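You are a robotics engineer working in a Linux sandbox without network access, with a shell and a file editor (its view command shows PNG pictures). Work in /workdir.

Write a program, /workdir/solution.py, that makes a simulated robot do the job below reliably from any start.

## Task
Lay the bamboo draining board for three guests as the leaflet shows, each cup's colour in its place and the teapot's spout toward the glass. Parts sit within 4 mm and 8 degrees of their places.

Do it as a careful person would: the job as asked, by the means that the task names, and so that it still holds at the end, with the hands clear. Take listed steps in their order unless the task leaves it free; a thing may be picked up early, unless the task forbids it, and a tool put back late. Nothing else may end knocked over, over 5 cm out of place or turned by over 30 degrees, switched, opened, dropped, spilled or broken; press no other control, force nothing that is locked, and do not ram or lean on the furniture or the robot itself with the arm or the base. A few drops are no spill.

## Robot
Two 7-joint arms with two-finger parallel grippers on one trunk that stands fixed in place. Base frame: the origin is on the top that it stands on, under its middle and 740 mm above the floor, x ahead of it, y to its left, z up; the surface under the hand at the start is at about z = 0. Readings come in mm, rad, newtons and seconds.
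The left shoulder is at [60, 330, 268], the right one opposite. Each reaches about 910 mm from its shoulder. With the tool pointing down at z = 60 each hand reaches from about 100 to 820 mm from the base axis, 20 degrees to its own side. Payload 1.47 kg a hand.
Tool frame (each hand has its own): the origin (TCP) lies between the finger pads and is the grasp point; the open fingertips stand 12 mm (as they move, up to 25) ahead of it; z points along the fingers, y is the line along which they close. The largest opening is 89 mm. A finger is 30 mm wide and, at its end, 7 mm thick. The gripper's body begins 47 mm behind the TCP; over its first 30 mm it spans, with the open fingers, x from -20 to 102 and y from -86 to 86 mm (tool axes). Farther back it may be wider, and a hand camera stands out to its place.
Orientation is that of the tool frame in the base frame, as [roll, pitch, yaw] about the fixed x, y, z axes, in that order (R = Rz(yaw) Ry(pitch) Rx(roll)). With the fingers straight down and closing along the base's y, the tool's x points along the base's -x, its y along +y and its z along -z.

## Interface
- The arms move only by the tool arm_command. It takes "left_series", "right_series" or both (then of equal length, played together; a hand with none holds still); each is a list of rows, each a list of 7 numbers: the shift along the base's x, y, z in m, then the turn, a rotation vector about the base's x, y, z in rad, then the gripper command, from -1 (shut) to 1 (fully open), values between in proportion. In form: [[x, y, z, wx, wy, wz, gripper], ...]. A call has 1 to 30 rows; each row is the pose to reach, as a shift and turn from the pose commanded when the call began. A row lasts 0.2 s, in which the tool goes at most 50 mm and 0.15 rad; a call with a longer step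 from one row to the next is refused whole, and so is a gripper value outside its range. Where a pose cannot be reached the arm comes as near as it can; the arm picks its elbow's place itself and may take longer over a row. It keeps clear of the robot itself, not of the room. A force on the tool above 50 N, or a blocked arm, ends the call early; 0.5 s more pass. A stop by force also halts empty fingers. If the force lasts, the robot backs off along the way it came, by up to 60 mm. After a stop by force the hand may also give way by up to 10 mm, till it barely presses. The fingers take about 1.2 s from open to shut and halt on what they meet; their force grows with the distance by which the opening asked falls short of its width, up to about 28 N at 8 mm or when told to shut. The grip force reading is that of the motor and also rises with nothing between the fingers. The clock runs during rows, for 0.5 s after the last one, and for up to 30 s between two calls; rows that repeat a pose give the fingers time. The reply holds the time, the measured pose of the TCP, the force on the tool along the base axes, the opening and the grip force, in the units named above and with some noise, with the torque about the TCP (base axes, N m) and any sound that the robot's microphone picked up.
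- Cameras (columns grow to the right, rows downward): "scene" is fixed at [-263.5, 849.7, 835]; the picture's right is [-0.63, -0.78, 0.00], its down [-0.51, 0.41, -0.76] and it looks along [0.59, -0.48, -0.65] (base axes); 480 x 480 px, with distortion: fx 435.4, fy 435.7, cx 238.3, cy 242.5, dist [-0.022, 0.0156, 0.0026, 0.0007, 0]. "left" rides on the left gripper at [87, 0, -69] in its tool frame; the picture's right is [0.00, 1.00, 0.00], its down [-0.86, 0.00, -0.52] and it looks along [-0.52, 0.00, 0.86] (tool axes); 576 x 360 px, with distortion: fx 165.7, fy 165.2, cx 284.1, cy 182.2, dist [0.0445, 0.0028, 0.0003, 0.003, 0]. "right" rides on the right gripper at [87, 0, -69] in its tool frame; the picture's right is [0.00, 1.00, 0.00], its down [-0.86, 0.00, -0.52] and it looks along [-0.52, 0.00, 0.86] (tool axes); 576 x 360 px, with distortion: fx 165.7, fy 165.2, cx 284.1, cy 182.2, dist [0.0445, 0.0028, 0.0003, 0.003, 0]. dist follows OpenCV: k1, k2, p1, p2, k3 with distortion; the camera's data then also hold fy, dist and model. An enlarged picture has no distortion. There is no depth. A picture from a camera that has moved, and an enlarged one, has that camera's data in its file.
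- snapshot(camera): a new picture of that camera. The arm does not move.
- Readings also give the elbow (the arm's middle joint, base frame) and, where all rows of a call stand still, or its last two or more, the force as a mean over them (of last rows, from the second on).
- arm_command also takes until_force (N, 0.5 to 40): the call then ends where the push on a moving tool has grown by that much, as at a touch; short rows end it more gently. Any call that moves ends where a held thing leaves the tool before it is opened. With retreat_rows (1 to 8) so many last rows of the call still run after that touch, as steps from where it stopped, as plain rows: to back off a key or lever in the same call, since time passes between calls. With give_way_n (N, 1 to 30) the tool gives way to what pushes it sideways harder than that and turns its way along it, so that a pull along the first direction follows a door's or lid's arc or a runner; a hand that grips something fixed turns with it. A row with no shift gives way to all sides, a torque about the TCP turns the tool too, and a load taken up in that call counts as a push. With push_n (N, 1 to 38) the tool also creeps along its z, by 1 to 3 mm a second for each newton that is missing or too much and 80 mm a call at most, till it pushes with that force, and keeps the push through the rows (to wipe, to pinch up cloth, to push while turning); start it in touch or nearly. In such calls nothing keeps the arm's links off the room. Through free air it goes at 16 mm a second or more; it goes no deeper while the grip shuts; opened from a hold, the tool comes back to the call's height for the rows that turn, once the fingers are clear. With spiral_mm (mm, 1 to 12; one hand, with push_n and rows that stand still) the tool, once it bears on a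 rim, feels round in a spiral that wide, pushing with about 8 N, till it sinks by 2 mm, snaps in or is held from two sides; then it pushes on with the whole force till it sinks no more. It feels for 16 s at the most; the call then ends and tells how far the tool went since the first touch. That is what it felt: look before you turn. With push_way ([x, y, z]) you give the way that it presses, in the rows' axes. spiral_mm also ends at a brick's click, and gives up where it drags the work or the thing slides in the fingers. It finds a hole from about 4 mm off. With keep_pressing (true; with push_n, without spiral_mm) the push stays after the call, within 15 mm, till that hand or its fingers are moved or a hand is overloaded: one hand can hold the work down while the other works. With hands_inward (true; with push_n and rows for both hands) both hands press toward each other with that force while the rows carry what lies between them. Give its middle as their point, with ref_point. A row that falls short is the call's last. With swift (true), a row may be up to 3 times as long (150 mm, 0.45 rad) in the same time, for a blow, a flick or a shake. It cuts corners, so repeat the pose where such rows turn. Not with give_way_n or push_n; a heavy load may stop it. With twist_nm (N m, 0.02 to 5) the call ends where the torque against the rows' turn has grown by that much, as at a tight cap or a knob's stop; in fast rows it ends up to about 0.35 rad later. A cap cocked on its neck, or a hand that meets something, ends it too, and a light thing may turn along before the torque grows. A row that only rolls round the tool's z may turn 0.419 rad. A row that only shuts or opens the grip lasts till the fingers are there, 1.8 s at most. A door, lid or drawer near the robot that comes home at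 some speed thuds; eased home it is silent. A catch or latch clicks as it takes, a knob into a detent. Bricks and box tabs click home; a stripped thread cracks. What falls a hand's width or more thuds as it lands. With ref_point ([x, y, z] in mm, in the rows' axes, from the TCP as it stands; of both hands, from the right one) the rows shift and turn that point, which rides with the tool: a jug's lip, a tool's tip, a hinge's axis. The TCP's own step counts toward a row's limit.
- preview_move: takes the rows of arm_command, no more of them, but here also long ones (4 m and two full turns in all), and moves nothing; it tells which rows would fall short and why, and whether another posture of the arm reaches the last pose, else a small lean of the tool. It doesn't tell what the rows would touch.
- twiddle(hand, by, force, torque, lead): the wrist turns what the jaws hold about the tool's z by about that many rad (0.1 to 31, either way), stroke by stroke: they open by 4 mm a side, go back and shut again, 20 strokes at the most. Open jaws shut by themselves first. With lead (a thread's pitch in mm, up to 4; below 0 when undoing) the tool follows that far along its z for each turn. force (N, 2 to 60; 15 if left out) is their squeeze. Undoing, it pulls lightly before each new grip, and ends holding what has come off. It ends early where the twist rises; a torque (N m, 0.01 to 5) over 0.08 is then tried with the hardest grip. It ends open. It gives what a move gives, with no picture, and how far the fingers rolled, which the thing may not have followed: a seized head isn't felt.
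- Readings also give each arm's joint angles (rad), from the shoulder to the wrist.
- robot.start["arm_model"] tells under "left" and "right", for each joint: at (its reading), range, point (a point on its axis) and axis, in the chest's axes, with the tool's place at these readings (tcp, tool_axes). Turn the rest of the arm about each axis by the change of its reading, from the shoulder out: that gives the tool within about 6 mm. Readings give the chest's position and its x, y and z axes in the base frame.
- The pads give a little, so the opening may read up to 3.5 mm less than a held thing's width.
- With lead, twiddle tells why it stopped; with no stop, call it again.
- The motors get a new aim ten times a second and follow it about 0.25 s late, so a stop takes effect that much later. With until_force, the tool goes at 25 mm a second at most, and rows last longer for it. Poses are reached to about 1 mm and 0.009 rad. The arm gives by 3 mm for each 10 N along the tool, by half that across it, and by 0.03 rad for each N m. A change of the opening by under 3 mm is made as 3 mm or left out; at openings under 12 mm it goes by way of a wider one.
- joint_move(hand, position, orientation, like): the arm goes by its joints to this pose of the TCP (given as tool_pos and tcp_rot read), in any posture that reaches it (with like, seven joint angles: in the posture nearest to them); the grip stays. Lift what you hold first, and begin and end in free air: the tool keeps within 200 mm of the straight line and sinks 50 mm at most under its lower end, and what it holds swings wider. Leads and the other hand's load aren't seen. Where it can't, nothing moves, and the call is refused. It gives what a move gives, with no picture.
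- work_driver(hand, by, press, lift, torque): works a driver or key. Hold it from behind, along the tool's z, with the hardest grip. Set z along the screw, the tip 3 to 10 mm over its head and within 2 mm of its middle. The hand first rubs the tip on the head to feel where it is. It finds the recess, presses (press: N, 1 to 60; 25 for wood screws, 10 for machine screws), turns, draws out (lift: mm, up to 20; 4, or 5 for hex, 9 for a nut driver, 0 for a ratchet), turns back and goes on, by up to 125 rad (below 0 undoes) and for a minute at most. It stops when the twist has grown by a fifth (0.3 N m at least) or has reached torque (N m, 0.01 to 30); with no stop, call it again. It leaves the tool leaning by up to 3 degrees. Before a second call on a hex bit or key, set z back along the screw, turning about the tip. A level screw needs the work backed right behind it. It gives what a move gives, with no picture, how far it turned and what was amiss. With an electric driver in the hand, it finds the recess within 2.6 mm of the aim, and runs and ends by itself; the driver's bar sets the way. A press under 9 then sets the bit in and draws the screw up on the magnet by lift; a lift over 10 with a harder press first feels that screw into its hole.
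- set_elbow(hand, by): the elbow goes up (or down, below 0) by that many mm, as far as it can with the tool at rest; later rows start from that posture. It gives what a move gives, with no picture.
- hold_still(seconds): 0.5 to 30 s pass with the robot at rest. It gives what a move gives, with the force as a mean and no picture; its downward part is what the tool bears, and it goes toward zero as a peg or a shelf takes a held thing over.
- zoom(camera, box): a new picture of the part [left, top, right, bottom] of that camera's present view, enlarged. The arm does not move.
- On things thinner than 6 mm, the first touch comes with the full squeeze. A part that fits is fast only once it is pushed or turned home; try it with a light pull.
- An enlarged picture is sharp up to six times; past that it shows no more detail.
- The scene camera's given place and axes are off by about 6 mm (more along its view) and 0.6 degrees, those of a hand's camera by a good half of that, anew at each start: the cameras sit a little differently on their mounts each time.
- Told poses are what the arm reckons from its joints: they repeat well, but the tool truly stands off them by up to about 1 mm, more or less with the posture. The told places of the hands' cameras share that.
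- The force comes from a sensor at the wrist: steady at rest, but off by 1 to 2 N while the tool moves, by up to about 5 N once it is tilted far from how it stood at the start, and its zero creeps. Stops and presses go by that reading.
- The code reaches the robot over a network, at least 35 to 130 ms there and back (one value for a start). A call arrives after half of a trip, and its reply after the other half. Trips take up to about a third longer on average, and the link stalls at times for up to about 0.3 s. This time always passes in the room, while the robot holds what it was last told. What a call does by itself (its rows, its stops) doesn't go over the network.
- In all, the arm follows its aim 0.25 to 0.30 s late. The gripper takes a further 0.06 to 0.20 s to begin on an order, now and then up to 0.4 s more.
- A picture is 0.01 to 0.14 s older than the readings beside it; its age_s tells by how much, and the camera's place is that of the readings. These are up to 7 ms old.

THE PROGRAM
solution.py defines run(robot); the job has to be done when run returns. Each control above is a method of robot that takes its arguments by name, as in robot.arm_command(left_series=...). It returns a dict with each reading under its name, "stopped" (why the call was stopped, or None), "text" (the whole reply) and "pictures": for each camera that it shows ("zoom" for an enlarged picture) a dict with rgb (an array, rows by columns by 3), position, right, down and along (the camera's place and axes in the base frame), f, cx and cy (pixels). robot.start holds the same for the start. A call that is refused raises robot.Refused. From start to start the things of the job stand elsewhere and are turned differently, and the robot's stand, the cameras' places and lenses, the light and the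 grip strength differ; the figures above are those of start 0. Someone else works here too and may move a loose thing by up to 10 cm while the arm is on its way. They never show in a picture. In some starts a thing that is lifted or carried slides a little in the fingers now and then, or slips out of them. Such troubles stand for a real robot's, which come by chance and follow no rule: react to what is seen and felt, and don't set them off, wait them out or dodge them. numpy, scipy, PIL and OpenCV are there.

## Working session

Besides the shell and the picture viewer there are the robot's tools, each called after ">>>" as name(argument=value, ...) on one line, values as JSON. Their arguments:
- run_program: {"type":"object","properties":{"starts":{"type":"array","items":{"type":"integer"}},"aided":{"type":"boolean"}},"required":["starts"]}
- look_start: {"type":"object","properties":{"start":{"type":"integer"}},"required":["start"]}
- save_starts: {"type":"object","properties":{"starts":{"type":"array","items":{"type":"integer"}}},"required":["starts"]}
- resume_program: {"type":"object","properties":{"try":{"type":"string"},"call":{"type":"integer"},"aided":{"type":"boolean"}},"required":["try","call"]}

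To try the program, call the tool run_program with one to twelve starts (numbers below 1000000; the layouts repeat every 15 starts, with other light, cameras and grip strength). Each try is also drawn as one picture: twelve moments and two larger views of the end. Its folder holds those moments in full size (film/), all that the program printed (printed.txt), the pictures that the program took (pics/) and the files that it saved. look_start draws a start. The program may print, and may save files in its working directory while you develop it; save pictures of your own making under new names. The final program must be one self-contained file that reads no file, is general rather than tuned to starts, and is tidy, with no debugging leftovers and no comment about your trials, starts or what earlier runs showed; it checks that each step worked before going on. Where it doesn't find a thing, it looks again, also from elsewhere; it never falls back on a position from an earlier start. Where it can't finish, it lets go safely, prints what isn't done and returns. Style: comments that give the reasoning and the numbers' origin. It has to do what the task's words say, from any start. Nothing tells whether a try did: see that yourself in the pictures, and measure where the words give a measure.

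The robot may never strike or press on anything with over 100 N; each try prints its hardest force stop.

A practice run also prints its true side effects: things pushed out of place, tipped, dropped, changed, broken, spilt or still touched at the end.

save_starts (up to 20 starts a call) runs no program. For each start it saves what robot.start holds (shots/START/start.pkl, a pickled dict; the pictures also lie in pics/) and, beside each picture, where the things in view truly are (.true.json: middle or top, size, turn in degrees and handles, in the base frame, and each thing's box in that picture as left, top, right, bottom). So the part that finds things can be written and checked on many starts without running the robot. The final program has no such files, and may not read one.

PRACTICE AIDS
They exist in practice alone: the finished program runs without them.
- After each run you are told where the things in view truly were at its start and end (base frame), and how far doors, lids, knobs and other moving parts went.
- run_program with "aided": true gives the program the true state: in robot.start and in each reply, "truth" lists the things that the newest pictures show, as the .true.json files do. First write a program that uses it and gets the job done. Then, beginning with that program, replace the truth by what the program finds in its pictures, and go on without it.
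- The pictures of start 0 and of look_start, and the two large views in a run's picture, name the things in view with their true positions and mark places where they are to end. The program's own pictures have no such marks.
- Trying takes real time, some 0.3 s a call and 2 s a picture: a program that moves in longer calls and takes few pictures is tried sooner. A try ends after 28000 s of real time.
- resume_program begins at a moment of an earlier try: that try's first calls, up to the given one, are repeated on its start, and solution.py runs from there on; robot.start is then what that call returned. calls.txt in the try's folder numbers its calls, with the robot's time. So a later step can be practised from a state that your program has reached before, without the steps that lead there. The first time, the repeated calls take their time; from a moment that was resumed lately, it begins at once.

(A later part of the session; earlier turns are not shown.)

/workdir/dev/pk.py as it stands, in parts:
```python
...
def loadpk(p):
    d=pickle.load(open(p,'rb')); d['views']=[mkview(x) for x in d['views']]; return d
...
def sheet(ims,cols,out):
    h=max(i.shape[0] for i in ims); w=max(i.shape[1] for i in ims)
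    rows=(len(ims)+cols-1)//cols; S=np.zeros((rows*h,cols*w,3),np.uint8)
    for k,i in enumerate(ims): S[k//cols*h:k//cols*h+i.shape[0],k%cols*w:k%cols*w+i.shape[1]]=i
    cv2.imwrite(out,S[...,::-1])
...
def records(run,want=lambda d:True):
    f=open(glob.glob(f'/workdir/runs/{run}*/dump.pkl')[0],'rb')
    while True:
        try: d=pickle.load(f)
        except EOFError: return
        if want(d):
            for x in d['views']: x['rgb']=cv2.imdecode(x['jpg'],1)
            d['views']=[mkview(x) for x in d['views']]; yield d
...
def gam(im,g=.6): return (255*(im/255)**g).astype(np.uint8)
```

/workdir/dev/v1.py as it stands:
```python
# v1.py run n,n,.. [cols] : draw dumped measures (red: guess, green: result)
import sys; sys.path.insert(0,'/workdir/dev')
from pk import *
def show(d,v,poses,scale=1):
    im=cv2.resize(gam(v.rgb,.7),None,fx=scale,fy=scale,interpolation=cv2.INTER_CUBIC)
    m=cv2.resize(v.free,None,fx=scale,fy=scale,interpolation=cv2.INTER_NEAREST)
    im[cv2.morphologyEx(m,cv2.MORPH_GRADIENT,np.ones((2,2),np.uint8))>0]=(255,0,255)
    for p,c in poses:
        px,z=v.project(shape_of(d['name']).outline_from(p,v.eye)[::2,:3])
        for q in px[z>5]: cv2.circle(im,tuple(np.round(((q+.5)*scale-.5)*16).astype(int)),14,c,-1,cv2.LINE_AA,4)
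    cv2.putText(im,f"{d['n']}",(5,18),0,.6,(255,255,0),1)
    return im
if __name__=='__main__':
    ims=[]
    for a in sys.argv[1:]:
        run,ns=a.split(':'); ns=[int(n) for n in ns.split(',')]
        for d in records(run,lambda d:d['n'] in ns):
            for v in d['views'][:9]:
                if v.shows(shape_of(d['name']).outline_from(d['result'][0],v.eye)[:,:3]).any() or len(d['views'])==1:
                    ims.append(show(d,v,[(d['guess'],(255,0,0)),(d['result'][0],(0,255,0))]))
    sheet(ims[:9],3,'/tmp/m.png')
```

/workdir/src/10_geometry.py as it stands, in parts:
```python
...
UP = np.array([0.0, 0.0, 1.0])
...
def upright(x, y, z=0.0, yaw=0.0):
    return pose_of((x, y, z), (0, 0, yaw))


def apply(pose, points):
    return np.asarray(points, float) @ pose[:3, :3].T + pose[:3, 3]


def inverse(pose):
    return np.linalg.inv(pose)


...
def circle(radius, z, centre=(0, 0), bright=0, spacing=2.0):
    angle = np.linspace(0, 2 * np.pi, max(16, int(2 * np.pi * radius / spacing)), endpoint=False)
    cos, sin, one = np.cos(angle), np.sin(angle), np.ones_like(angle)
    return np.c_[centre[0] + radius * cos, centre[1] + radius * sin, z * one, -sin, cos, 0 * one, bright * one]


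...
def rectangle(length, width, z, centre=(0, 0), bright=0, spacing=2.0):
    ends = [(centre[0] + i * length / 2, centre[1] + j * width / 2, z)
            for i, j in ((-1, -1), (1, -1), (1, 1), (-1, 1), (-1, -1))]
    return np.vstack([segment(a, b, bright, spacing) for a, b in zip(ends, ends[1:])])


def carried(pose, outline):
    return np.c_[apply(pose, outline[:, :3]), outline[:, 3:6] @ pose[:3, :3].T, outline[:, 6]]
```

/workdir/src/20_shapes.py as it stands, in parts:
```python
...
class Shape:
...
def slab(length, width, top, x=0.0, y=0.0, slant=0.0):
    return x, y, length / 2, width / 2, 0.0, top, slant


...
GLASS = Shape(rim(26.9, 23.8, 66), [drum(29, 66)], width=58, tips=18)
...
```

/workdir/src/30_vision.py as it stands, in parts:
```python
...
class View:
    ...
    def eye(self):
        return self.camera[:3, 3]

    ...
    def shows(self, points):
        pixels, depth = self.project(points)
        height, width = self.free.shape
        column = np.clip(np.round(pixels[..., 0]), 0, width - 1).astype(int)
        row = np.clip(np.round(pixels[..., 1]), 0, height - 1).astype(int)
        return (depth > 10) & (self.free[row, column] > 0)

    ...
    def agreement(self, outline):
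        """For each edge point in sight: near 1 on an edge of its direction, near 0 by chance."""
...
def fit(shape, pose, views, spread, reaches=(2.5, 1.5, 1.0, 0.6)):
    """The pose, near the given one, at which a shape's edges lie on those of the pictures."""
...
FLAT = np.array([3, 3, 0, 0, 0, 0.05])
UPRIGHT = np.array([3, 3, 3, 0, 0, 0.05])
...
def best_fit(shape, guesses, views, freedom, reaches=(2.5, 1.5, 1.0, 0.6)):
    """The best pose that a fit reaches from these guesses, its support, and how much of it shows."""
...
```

View /tmp/m.png

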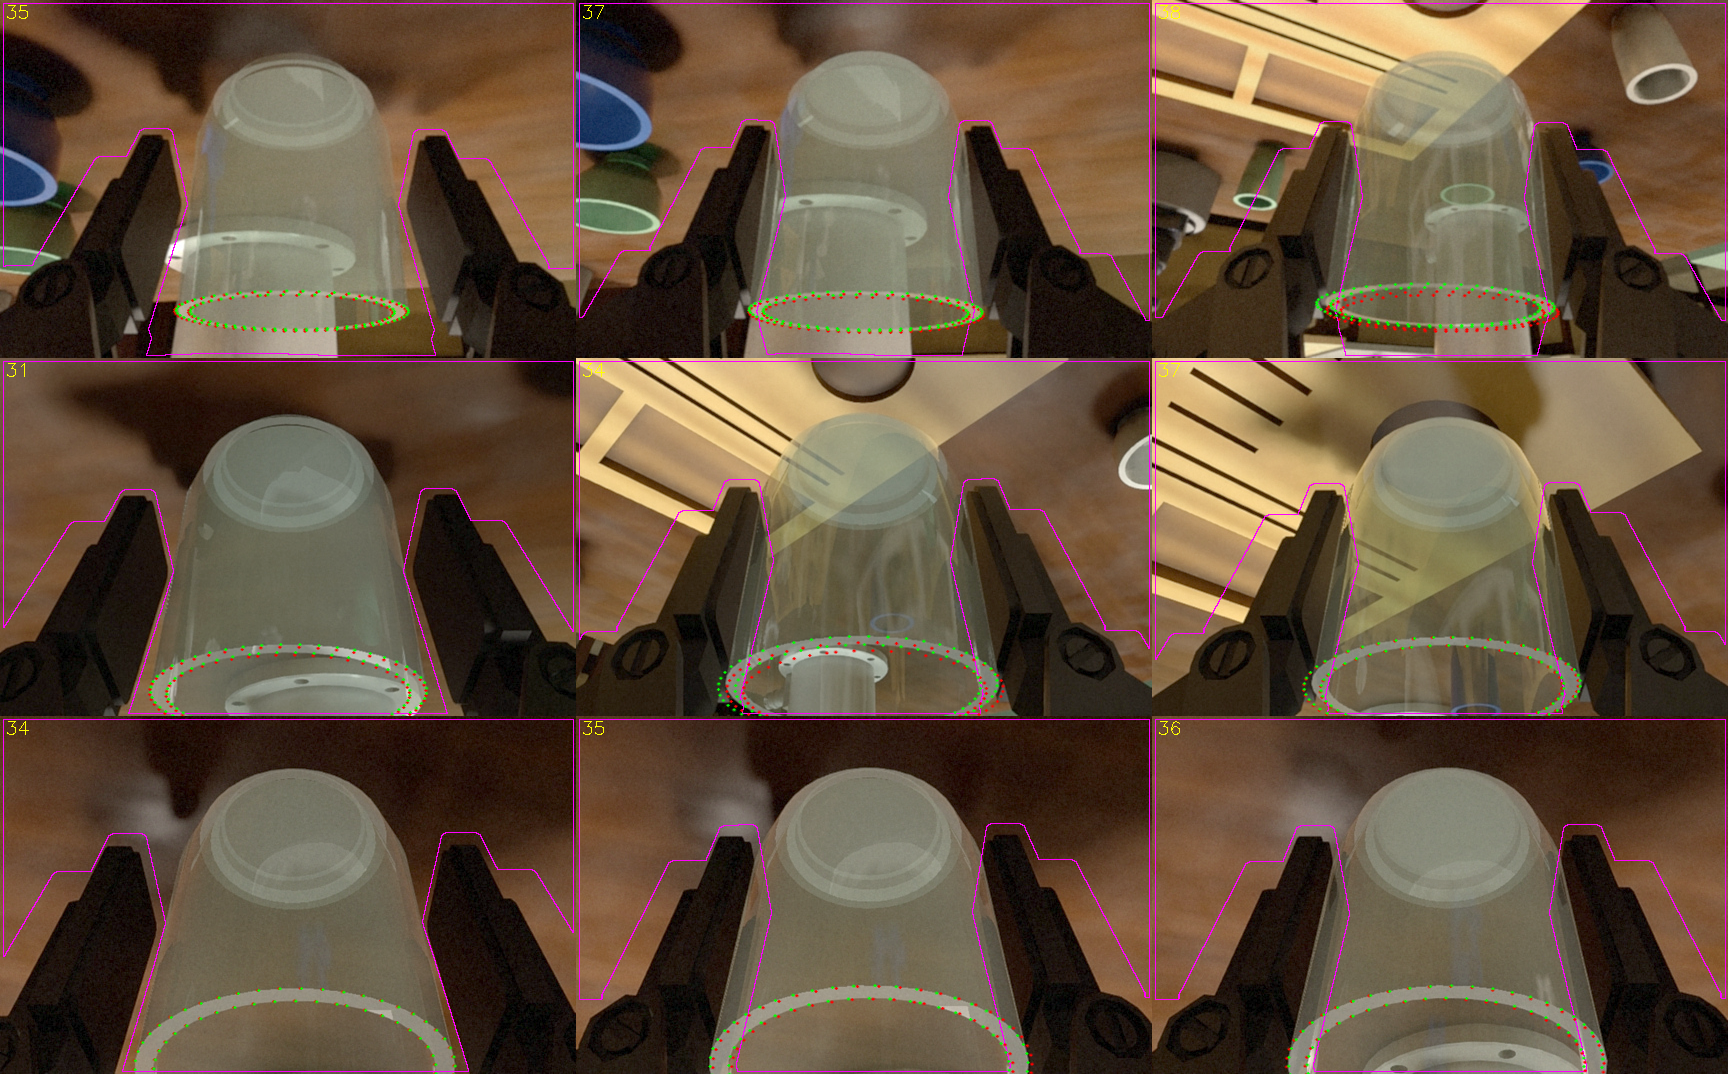

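```bash
cd /workdir && cat > dev/j4.py <<'E'
import sys; sys.path.insert(0,'/workdir/dev')
from pk import *
def scan(items,rs,zs,mk,face=None,top=10,thr=.3):
    M=np.zeros((len(zs),len(rs)))
    for i,z in enumerate(zs):
      for j,r in enumerate(rs):
        c=mk(r,z); vals=[]
        for pose,v in items:
            o=carried(pose,c)
            if face:
                e=v.eye-o[:,:3]; f=(np.cross(o[:,3:6],pose[:3,2])*e).sum(1)/np.linalg.norm(e,axis=1); o=o[f*face>.15]
            vals.append(v.agreement(o))
        M[i,j]=np.concatenate(vals).mean()
    pk_=np.argwhere((M==ndimage.maximum_filter(M,5))&(M>thr))
    return sorted([(float(zs[i]),float(rs[j]),round(float(M[i,j]),2)) for i,j in pk_],key=lambda t:-t[2])[:top]
def items(name,runs,cond):
    out=[]
    for r in runs:
        for d in records(r,lambda d:d['kind']=='measure' and name in d['name'] and cond(d)): out+=[(d['result'][0],v) for v in d['views']]
    return out
RUNS=['013_start16','013_start33','013_start40','013_start58']
if __name__=='__main__':
    d=loadpk('runs/009_start9/glass.pkl'); p=fit(GLASS,upright(530,-144),d['views'],FLAT)
    I=[(p,v) for v in d['views']]+items('glass',RUNS,lambda d:not d['held'] and d['result'][1]>.8 and abs(d['result'][0][2,3])<1)
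    print(len(I)); print('z,r', scan(I,np.arange(14,27,.25),np.arange(-2,12,.25),lambda r,z:circle(r,z,spacing=3)))
E
python3 dev/j4.py; grep -h "coaster moved" runs/013_start58/log.txt | sed 's/measure //; s/, / /g; s/   */ /g' | cut -c1-130| head -30
```

```text
18
z,r [(8.25, 26.0, 0.76), (8.5, 22.75, 0.71), (-0.5, 20.25, 0.58), (5.25, 24.75, 0.58), (5.5, 20.75, 0.58), (2.75, 20.0, 0.5), (3.75, 21.75, 0.49), (1.0, 21.0, 0.48), (0.75, 23.5, 0.43), (-1.0, 22.5, 0.42)]
 165.0 15 green cups' coaster moved [0.65 1.03 -0.0] tilt 0.0 yaw -0.14 sup 0.65 seen 0.53 err [1.9 -0.7 -0.5] ttilt 0
 370.6 90 green cups' coaster moved [-0.14 0.12 -0.0] tilt 0.0 yaw -0.07 sup 0.76 seen 1.0 err [0.4 -0.8 -0.5] ttilt 0
 373.6 91 green cups' coaster moved [0.36 0.12 -1.06] tilt 0.0 yaw 0.2 sup 0.81 seen 1.0 err [0.8 -0.7 -1.6] ttilt 0
 375.3 92 green cups' coaster moved [0.04 0.19 0.53] tilt 0.0 yaw -0.11 sup 0.78 seen 1.0 err [0.8 -0.5 -1.0] ttilt 0
 377.2 93 green cups' coaster moved [0.59 -0.18 0.11] tilt 0.32 yaw -0.15 sup 0.78 seen 0.81 err [0.5 -0.6 -0.9] ttilt 0
 378.7 94 green cups' coaster moved [0.03 -0.23 0.16] tilt 0.34 yaw -0.04 sup 0.71 seen 0.81 err [0.2 -0.8 -0.3] ttilt 0
 384.8 95 green cups' coaster moved [-0.12 -0.15 -0.08] tilt 0.04 yaw 0.06 sup 0.81 seen 0.81 err [0.2 -1.2 -0.9] ttilt 0
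 387.9 98 green cups' coaster moved [-0.01 -0.06 -0.04] tilt 0.14 yaw 0.22 sup 0.8 seen 0.81 err [0.9 -0.7 -0.1] ttilt 0
 393.4 101 green cups' coaster moved [-0.37 0.43 0.01] tilt 0.08 yaw -0.16 sup 0.78 seen 1.0 err [1.1 0.0 -0.8] ttilt 0
 409.7 102 white cups' coaster moved [-0.23 0.61 -0.0] tilt 0.0 yaw -0.11 sup 0.68 seen 1.0 err [0.2 -0.6 -0.5] ttilt 0
 412.7 103 white cups' coaster moved [0.25 -0.75 -0.77] tilt 0.0 yaw 0.19 sup 0.7 seen 1.0 err [0.4 -1.4 -1.3] ttilt 0
 414.2 104 white cups' coaster moved [-0.13 0.47 0.22] tilt 0.0 yaw 0.05 sup 0.63 seen 1.0 err [0.3 -0.9 -1.0] ttilt 0
 416.2 105 white cups' coaster moved [0.05 -0.29 -0.26] tilt 0.21 yaw -0.03 sup 0.65 seen 0.81 err [0.4 -1.2 -1.3] ttilt 0
 417.7 106 white cups' coaster moved [0.05 0.09 0.29] tilt 0.34 yaw 0.05 sup 0.63 seen 0.81 err [0.1 -1.2 -0.2] ttilt 0
 424.9 107 white cups' coaster moved [0.98 -1.45 -2.59] tilt 0.41 yaw -0.01 sup 0.75 seen 0.82 err [0.2 0.8 -1.0] ttilt 1
 428.4 110 white cups' coaster moved [0.26 -0.26 0.34] tilt 0.2 yaw -0.03 sup 0.7 seen 0.82 err [0.1 0.6 -0.6] ttilt 0
 434.0 113 white cups' coaster moved [0.04 -0.28 -0.27] tilt 0.46 yaw 0.05 sup 0.77 seen 1.0 err [0.5 -0.0 -1.4] ttilt 0
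 441.6 114 blue cups' coaster moved [-0.6 -0.31 -0.0] tilt 0.0 yaw 0.16 sup 0.76 seen 1.0 err [0.6 -2.0 -0.5] ttilt 0
 444.7 115 blue cups' coaster moved [0.6 -0.18 -1.31] tilt 0.0 yaw -0.24 sup 0.73 seen 1.0 err [1.2 -2.2 -1.8] ttilt 0
 446.4 116 blue cups' coaster moved [-0.37 0.06 0.29] tilt 0.0 yaw 0.09 sup 0.64 seen 1.0 err [0.8 -2.2 -1.5] ttilt 0
 448.4 117 blue cups' coaster moved [-0.27 -0.3 -0.33] tilt 0.74 yaw -0.04 sup 0.67 seen 0.84 err [0.5 -1.5 -1.8] ttilt 0
 450.2 118 blue cups' coaster moved [-0.03 -0.02 0.62] tilt 0.88 yaw 0.01 sup 0.67 seen 0.84 err [1.3 -1.5 -0.7] ttilt 0
 460.1 119 blue cups' coaster moved [0.99 -1.51 -0.18] tilt 1.7 yaw -0.02 sup 0.81 seen 0.84 err [0.6 -0.1 -1.1] ttilt 1
 463.3 122 blue cups' coaster moved [-0.6 -0.37 0.98] tilt 0.59 yaw -0.02 sup 0.84 seen 0.84 err [0.0 0.5 -0.9] ttilt 1
 469.2 125 blue cups' coaster moved [0.17 0.0 -1.27] tilt 1.29 yaw 0.44 sup 0.82 seen 1.0 err [1.0 -0.2 -2.3] ttilt 0
 535.4 146 green cups' coaster moved [-0.57 -0.59 -0.0] tilt 0.08 yaw -0.04 sup 0.7 seen 0.96 err [0.5 -0.5 -0.8] ttilt 0
 538.6 150 green cups' coaster moved [-0.54 0.23 -0.0] tilt 0.08 yaw -0.14 sup 0.72 seen 0.7 err [-0.0 -0.3 -0.8] ttilt 0
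 572.5 161 white cups' coaster moved [-0.09 -1.56 -0.0] tilt 0.46 yaw -0.02 sup 0.87 seen 0.66 err [0.4 -1.6 -1.4] ttilt 0
 575.7 165 white cups' coaster moved [-0.22 -0.14 -0.0] tilt 0.46 yaw 0.08 sup 0.71 seen 0.28 err [0.2 -1.7 -1.4] ttilt 0
 610.3 175 blue cups' coaster moved [-0.71 0.39 0.0] tilt 1.29 yaw -0.64 sup 0.8 seen 0.92 err [0.3 0.2 -2.3] ttilt 0
```

```bash
cd /workdir && python3 dev/v1.py 013_start58:103,106,107,113,117,122,125,175,221
```

```text
(no output)
```

View /tmp/m.png

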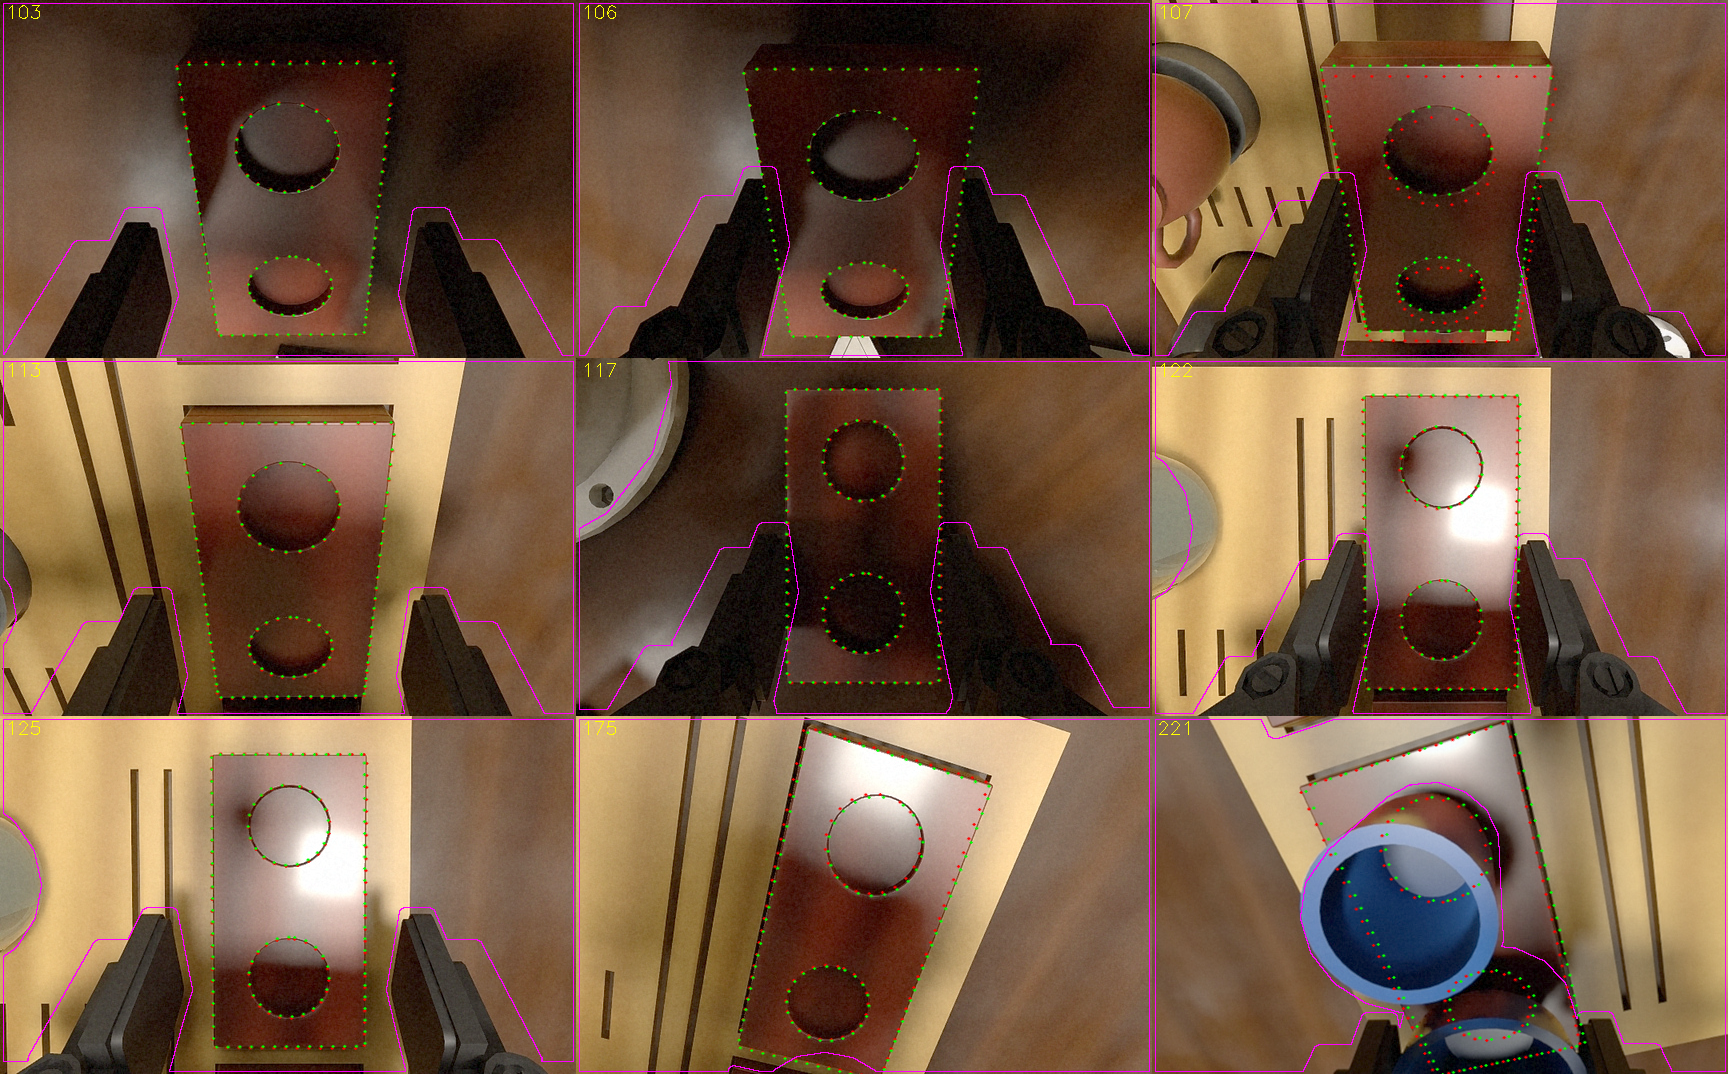

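```bash
cd /workdir && cat > dev/j5.py <<'E'
import sys; sys.path.insert(0,'/workdir/dev')
from j4 import *
import collections
Z=collections.defaultdict(list); C=[]
for r in RUNS:
    for d in records(r,lambda d:d['kind']=='measure' and not d['held'] and len(d['views'])==1 and d['name']!='board'):
        k=d['name'].split(); k=k[-2] if k[-1]=='cup' else k[-1]
        p,s,seen=d['result']
        if d['freedom'][2]>0 and s>.5:
            z=p[2,3]; Z[k,'table' if z<5 else 'seat'].append(z)
            if k=='coaster' and z<5: C.append(d)
for k,v in sorted(Z.items()): print(k,len(v),np.mean(v).round(2),np.std(v).round(2))
for L,W,R in ((100,52,13.7),(99.4,51.4,13.7),(99,51,13.7),(99,51,13.9),(99.4,51.4,13.9),(99.4,51.4,14.2),(99.4,51.4,13.4)):
    S=Shape(np.vstack([rectangle(L,W, 17), circle(R, 17, (-26, 0)), circle(R, 17, (26, 0))]),[slab(100, 52, 17)],period=np.pi)
    out=[best_fit(S,[d['result'][0]],d['views'],UPRIGHT) for d in C]
    print(L,W,R,np.mean([o[0][2,3] for o in out]).round(2),np.std([o[0][2,3] for o in out]).round(2),np.mean([o[1] for o in out]).round(3))
E
python3 dev/j5.py; python3 dev/v1.py 013_start58:230
```

```text
('aroma', 'seat') 6 41.17 0.35
('aroma', 'table') 15 0.07 0.19
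('coaster', 'seat') 8 28.39 0.52
('coaster', 'table') 16 -0.83 0.24
('glass', 'seat') 3 29.46 0.29
('glass', 'table') 8 0.12 0.17
('jar', 'seat') 4 29.3 0.15
('jar', 'table') 8 0.11 0.22
('lid', 'seat') 3 84.45 0.19
('lid', 'table') 6 -0.44 0.23
('rest', 'seat') 4 29.04 0.13
('rest', 'table') 8 0.12 0.11
('sieve', 'seat') 3 79.44 0.4
('sieve', 'table') 8 0.17 0.11
('tasting', 'seat') 9 40.88 0.09
('tasting', 'table') 13 -0.14 0.37
('teapot', 'seat') 3 42.39 0.07
('teapot', 'table') 6 0.07 0.25
100 52 13.7 -0.84 0.24 0.757
99.4 51.4 13.7 -0.13 0.22 0.754
99 51 13.7 0.35 0.24 0.747
99 51 13.9 0.33 0.25 0.729
99.4 51.4 13.9 -0.2 0.24 0.745
99.4 51.4 14.2 -0.18 0.29 0.703
99.4 51.4 13.4 -0.04 0.22 0.753
```

View /tmp/m.png

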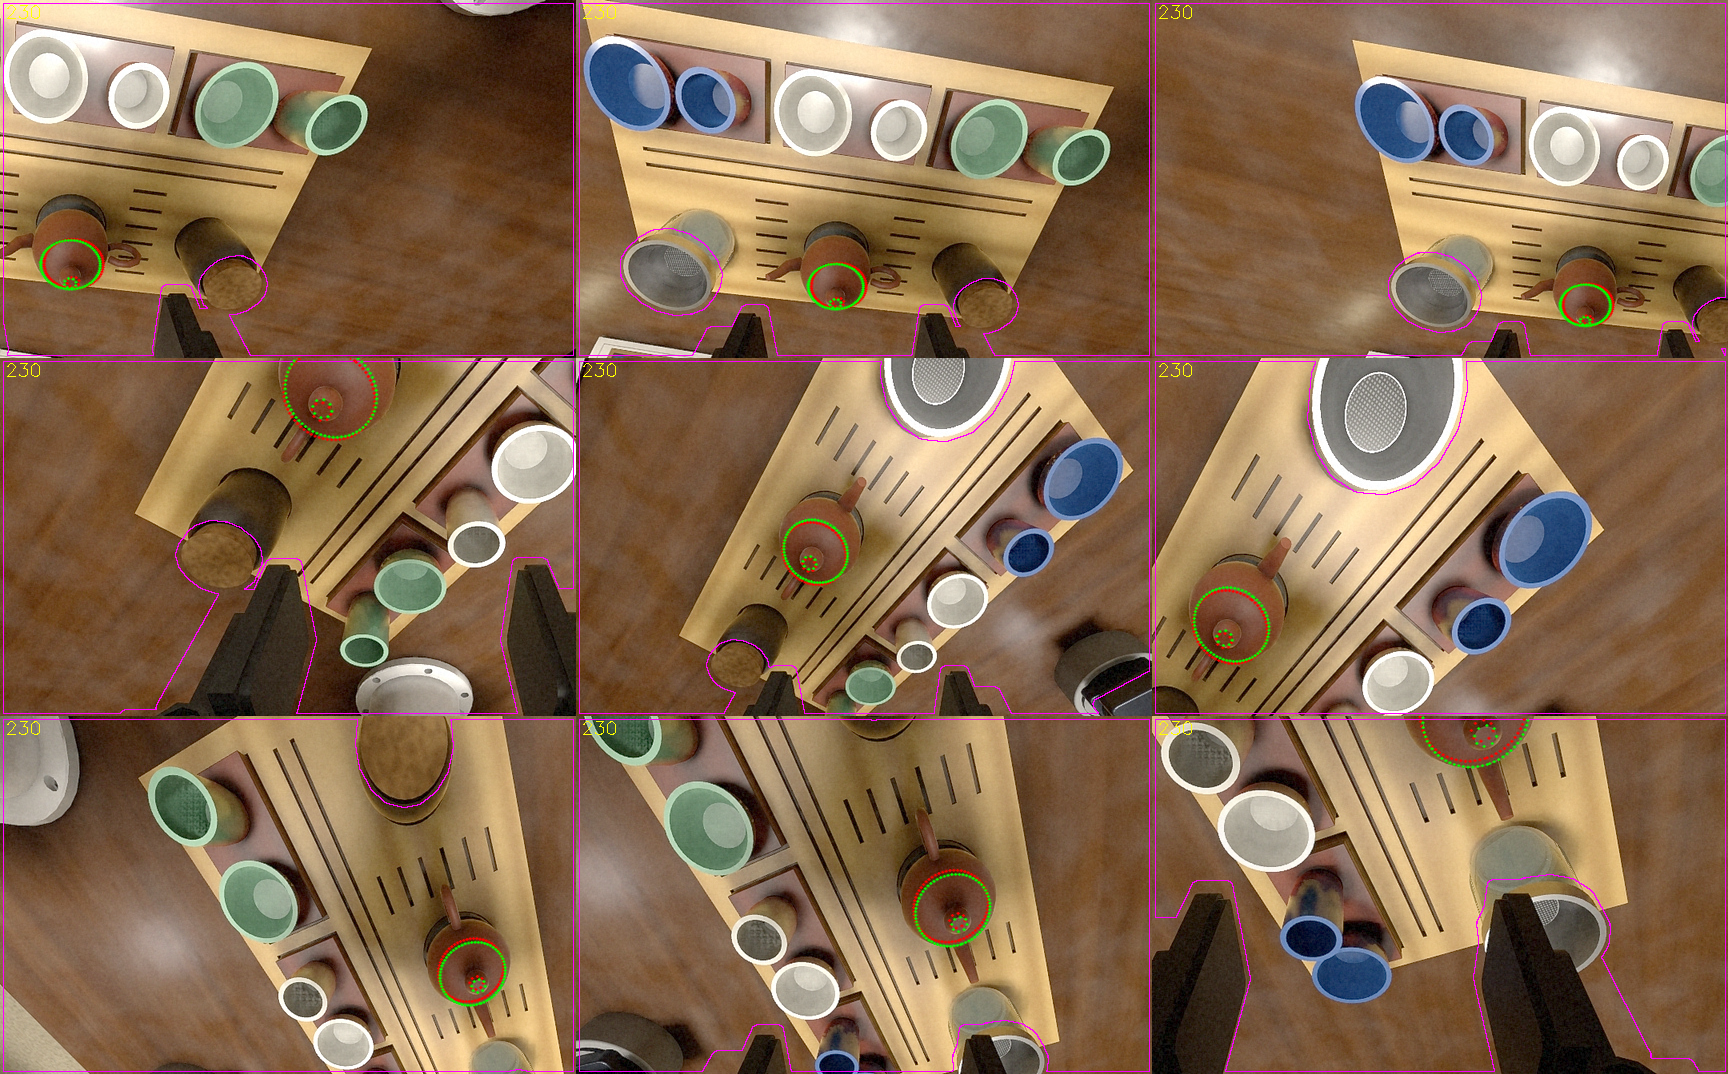

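```bash
cd /workdir && cat > dev/j6.py <<'E'
import sys; sys.path.insert(0,'/workdir/dev')
from j4 import *
def sil(pose,eye,r,z,s):
    e=apply(inverse(pose),eye); rho=np.hypot(*e[:2]); out=[]
    for dz in (-1,0,1):
        c=(r+s*dz+s*(e[2]-z-dz))/rho
        if abs(c)<.9:
            for sg in (-1,1):
                ph=np.arctan2(e[1],e[0])+sg*np.arccos(c); u=np.array([np.cos(ph),np.sin(ph),0])
                t=u*s+UP; out.append([*(u*(r+s*dz)+UP*(z+dz)),*(t/np.linalg.norm(t)),0])
    return carried(pose,np.array(out)) if out else np.zeros((0,7))
for name,H,rs in (('glass',66,(22,31)),('jar',61,(19,28)),('aroma',50,(11,18)),('tasting',31,(11,26)),('teapot',50,(17,31)),('sieve',26,(13,31)),('lid',29,(3,10))):
    I=items(name,RUNS,lambda d:d['result'][1]>.6 and len(d['views'])==1)
    I=[(p,v) for p,v in I if np.hypot(*(v.eye-p[:3,3])[:2])>.75*(v.eye[2]-p[2,3]-H/2)][:22]
    for p,v in I: v.free[3:-3,3:-3]=1
    res=[]
    for z in np.arange(2 if name!='lid' else 14,H,4 if name!='lid' else 2):
        best=max((np.concatenate([v.agreement(sil(p,v.eye,r,z,s)) for p,v in I]+[np.zeros(6)]).mean(),r,s) for r in np.arange(*rs,.4) for s in (-.5,-.25,-.06,0,.06,.25,.5))
        res.append(f'{z}:{best[1]:.1f}/{best[2]}({best[0]:.1f})')
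    print(name,len(I),*res)
E
timeout 570 python3 dev/j6.py
```

```text
glass 22 2:22.4/0.5(0.6) 6:25.2/0.25(0.7) 10:26.8/0.5(0.7) 14:27.2/0.25(0.6) 18:28.0/0.25(0.6) 22:28.8/-0.06(0.6) 26:28.8/-0.06(0.7) 30:28.8/0(0.7) 34:28.4/-0.06(0.7) 38:28.4/-0.06(0.6) 42:28.0/0(0.6) 46:28.0/0(0.6) 50:28.0/0.06(0.6) 54:27.6/-0.06(0.6) 58:27.6/-0.25(0.6) 62:27.2/-0.06(0.6)
jar 20 2:22.6/0(0.3) 6:23.0/0(0.3) 10:23.4/-0.06(0.3) 14:27.8/0.5(0.5) 18:23.8/0.06(0.4) 22:24.6/0(0.4) 26:24.6/0.06(0.4) 30:25.4/0.25(0.3) 34:25.8/0.25(0.3) 38:23.4/0(0.2) 42:22.6/0(0.2) 46:22.2/0.25(0.2) 50:27.4/-0.25(0.1) 54:26.6/-0.06(0.2) 58:20.6/-0.5(0.4)
aroma 22 2:12.6/0.5(0.7) 6:14.2/0.5(0.6) 10:14.6/0.06(0.6) 14:15.4/0.06(0.7) 18:15.8/0.06(0.6) 22:16.2/0(0.6) 26:16.6/0.25(0.5) 30:13.4/0.06(0.5) 34:13.4/0.06(0.5) 38:13.4/0.06(0.5) 42:16.2/0(0.4) 46:15.0/0.25(0.6)
tasting 22 2:13.4/0.5(0.5) 6:15.8/0.5(0.5) 10:18.2/0.5(0.4) 14:13.8/0.5(0.5) 18:16.6/0.5(0.6) 22:19.4/0.5(0.7) 26:23.0/0.25(0.8) 30:21.4/0.06(0.8)
teapot 15 2:19.8/0.5(0.6) 6:22.2/0.5(0.6) 10:24.2/0.5(0.6) 14:28.2/0.06(0.6) 18:28.6/0.25(0.6) 22:29.0/-0.06(0.7) 26:29.0/0.06(0.6) 30:29.0/0.06(0.5) 34:29.8/0.25(0.4) 38:27.0/-0.5(0.3) 42:25.8/-0.25(0.3) 46:23.4/-0.5(0.6)
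sieve 21 2:13.4/-0.06(0.9) 6:13.8/0.25(0.8) 10:20.2/0.5(0.7) 14:23.0/0.5(0.8) 18:25.0/0.5(0.8) 22:27.4/0.5(0.9)
lid 15 14:7.0/0.06(0.2) 16:6.6/-0.06(0.3) 18:6.6/0(0.4) 20:6.6/0(0.5) 22:6.6/0.06(0.5) 24:6.6/-0.06(0.4) 26:6.6/-0.25(0.4) 28:5.0/-0.5(0.4)
```

```bash
cd /workdir && cat > /tmp/e.py <<'E'
import sys; sys.path.insert(0,'/workdir/dev')
from v1 import *
ims=[]
for d in records('013_start16',lambda d:d['n'] in (37,38)):
    for v in d['views']:
        if d['n']==37 or v.shows(np.array([[240.,-195,30]])).any(): ims.append(gam(v.rgb,.7))
sheet(ims[:6],3,'/tmp/m.png')
E
python3 /tmp/e.py; grep -c . runs/013_start16/calls.txt; awk '$2>225 && $2<236' runs/013_start16/calls.txt | tr '\n' ';'
```

```text
511
220 225.4 s arm_command;221 225.6 s zoom;222 228.7 s arm_command;223 228.8 s zoom;224 230.9 s arm_command;225 231.0 s zoom;226 232.3 s arm_command;227 232.5 s zoom;228 234.1 s arm_command;229 234.3 s zoom;230 235.4 s arm_command;
```

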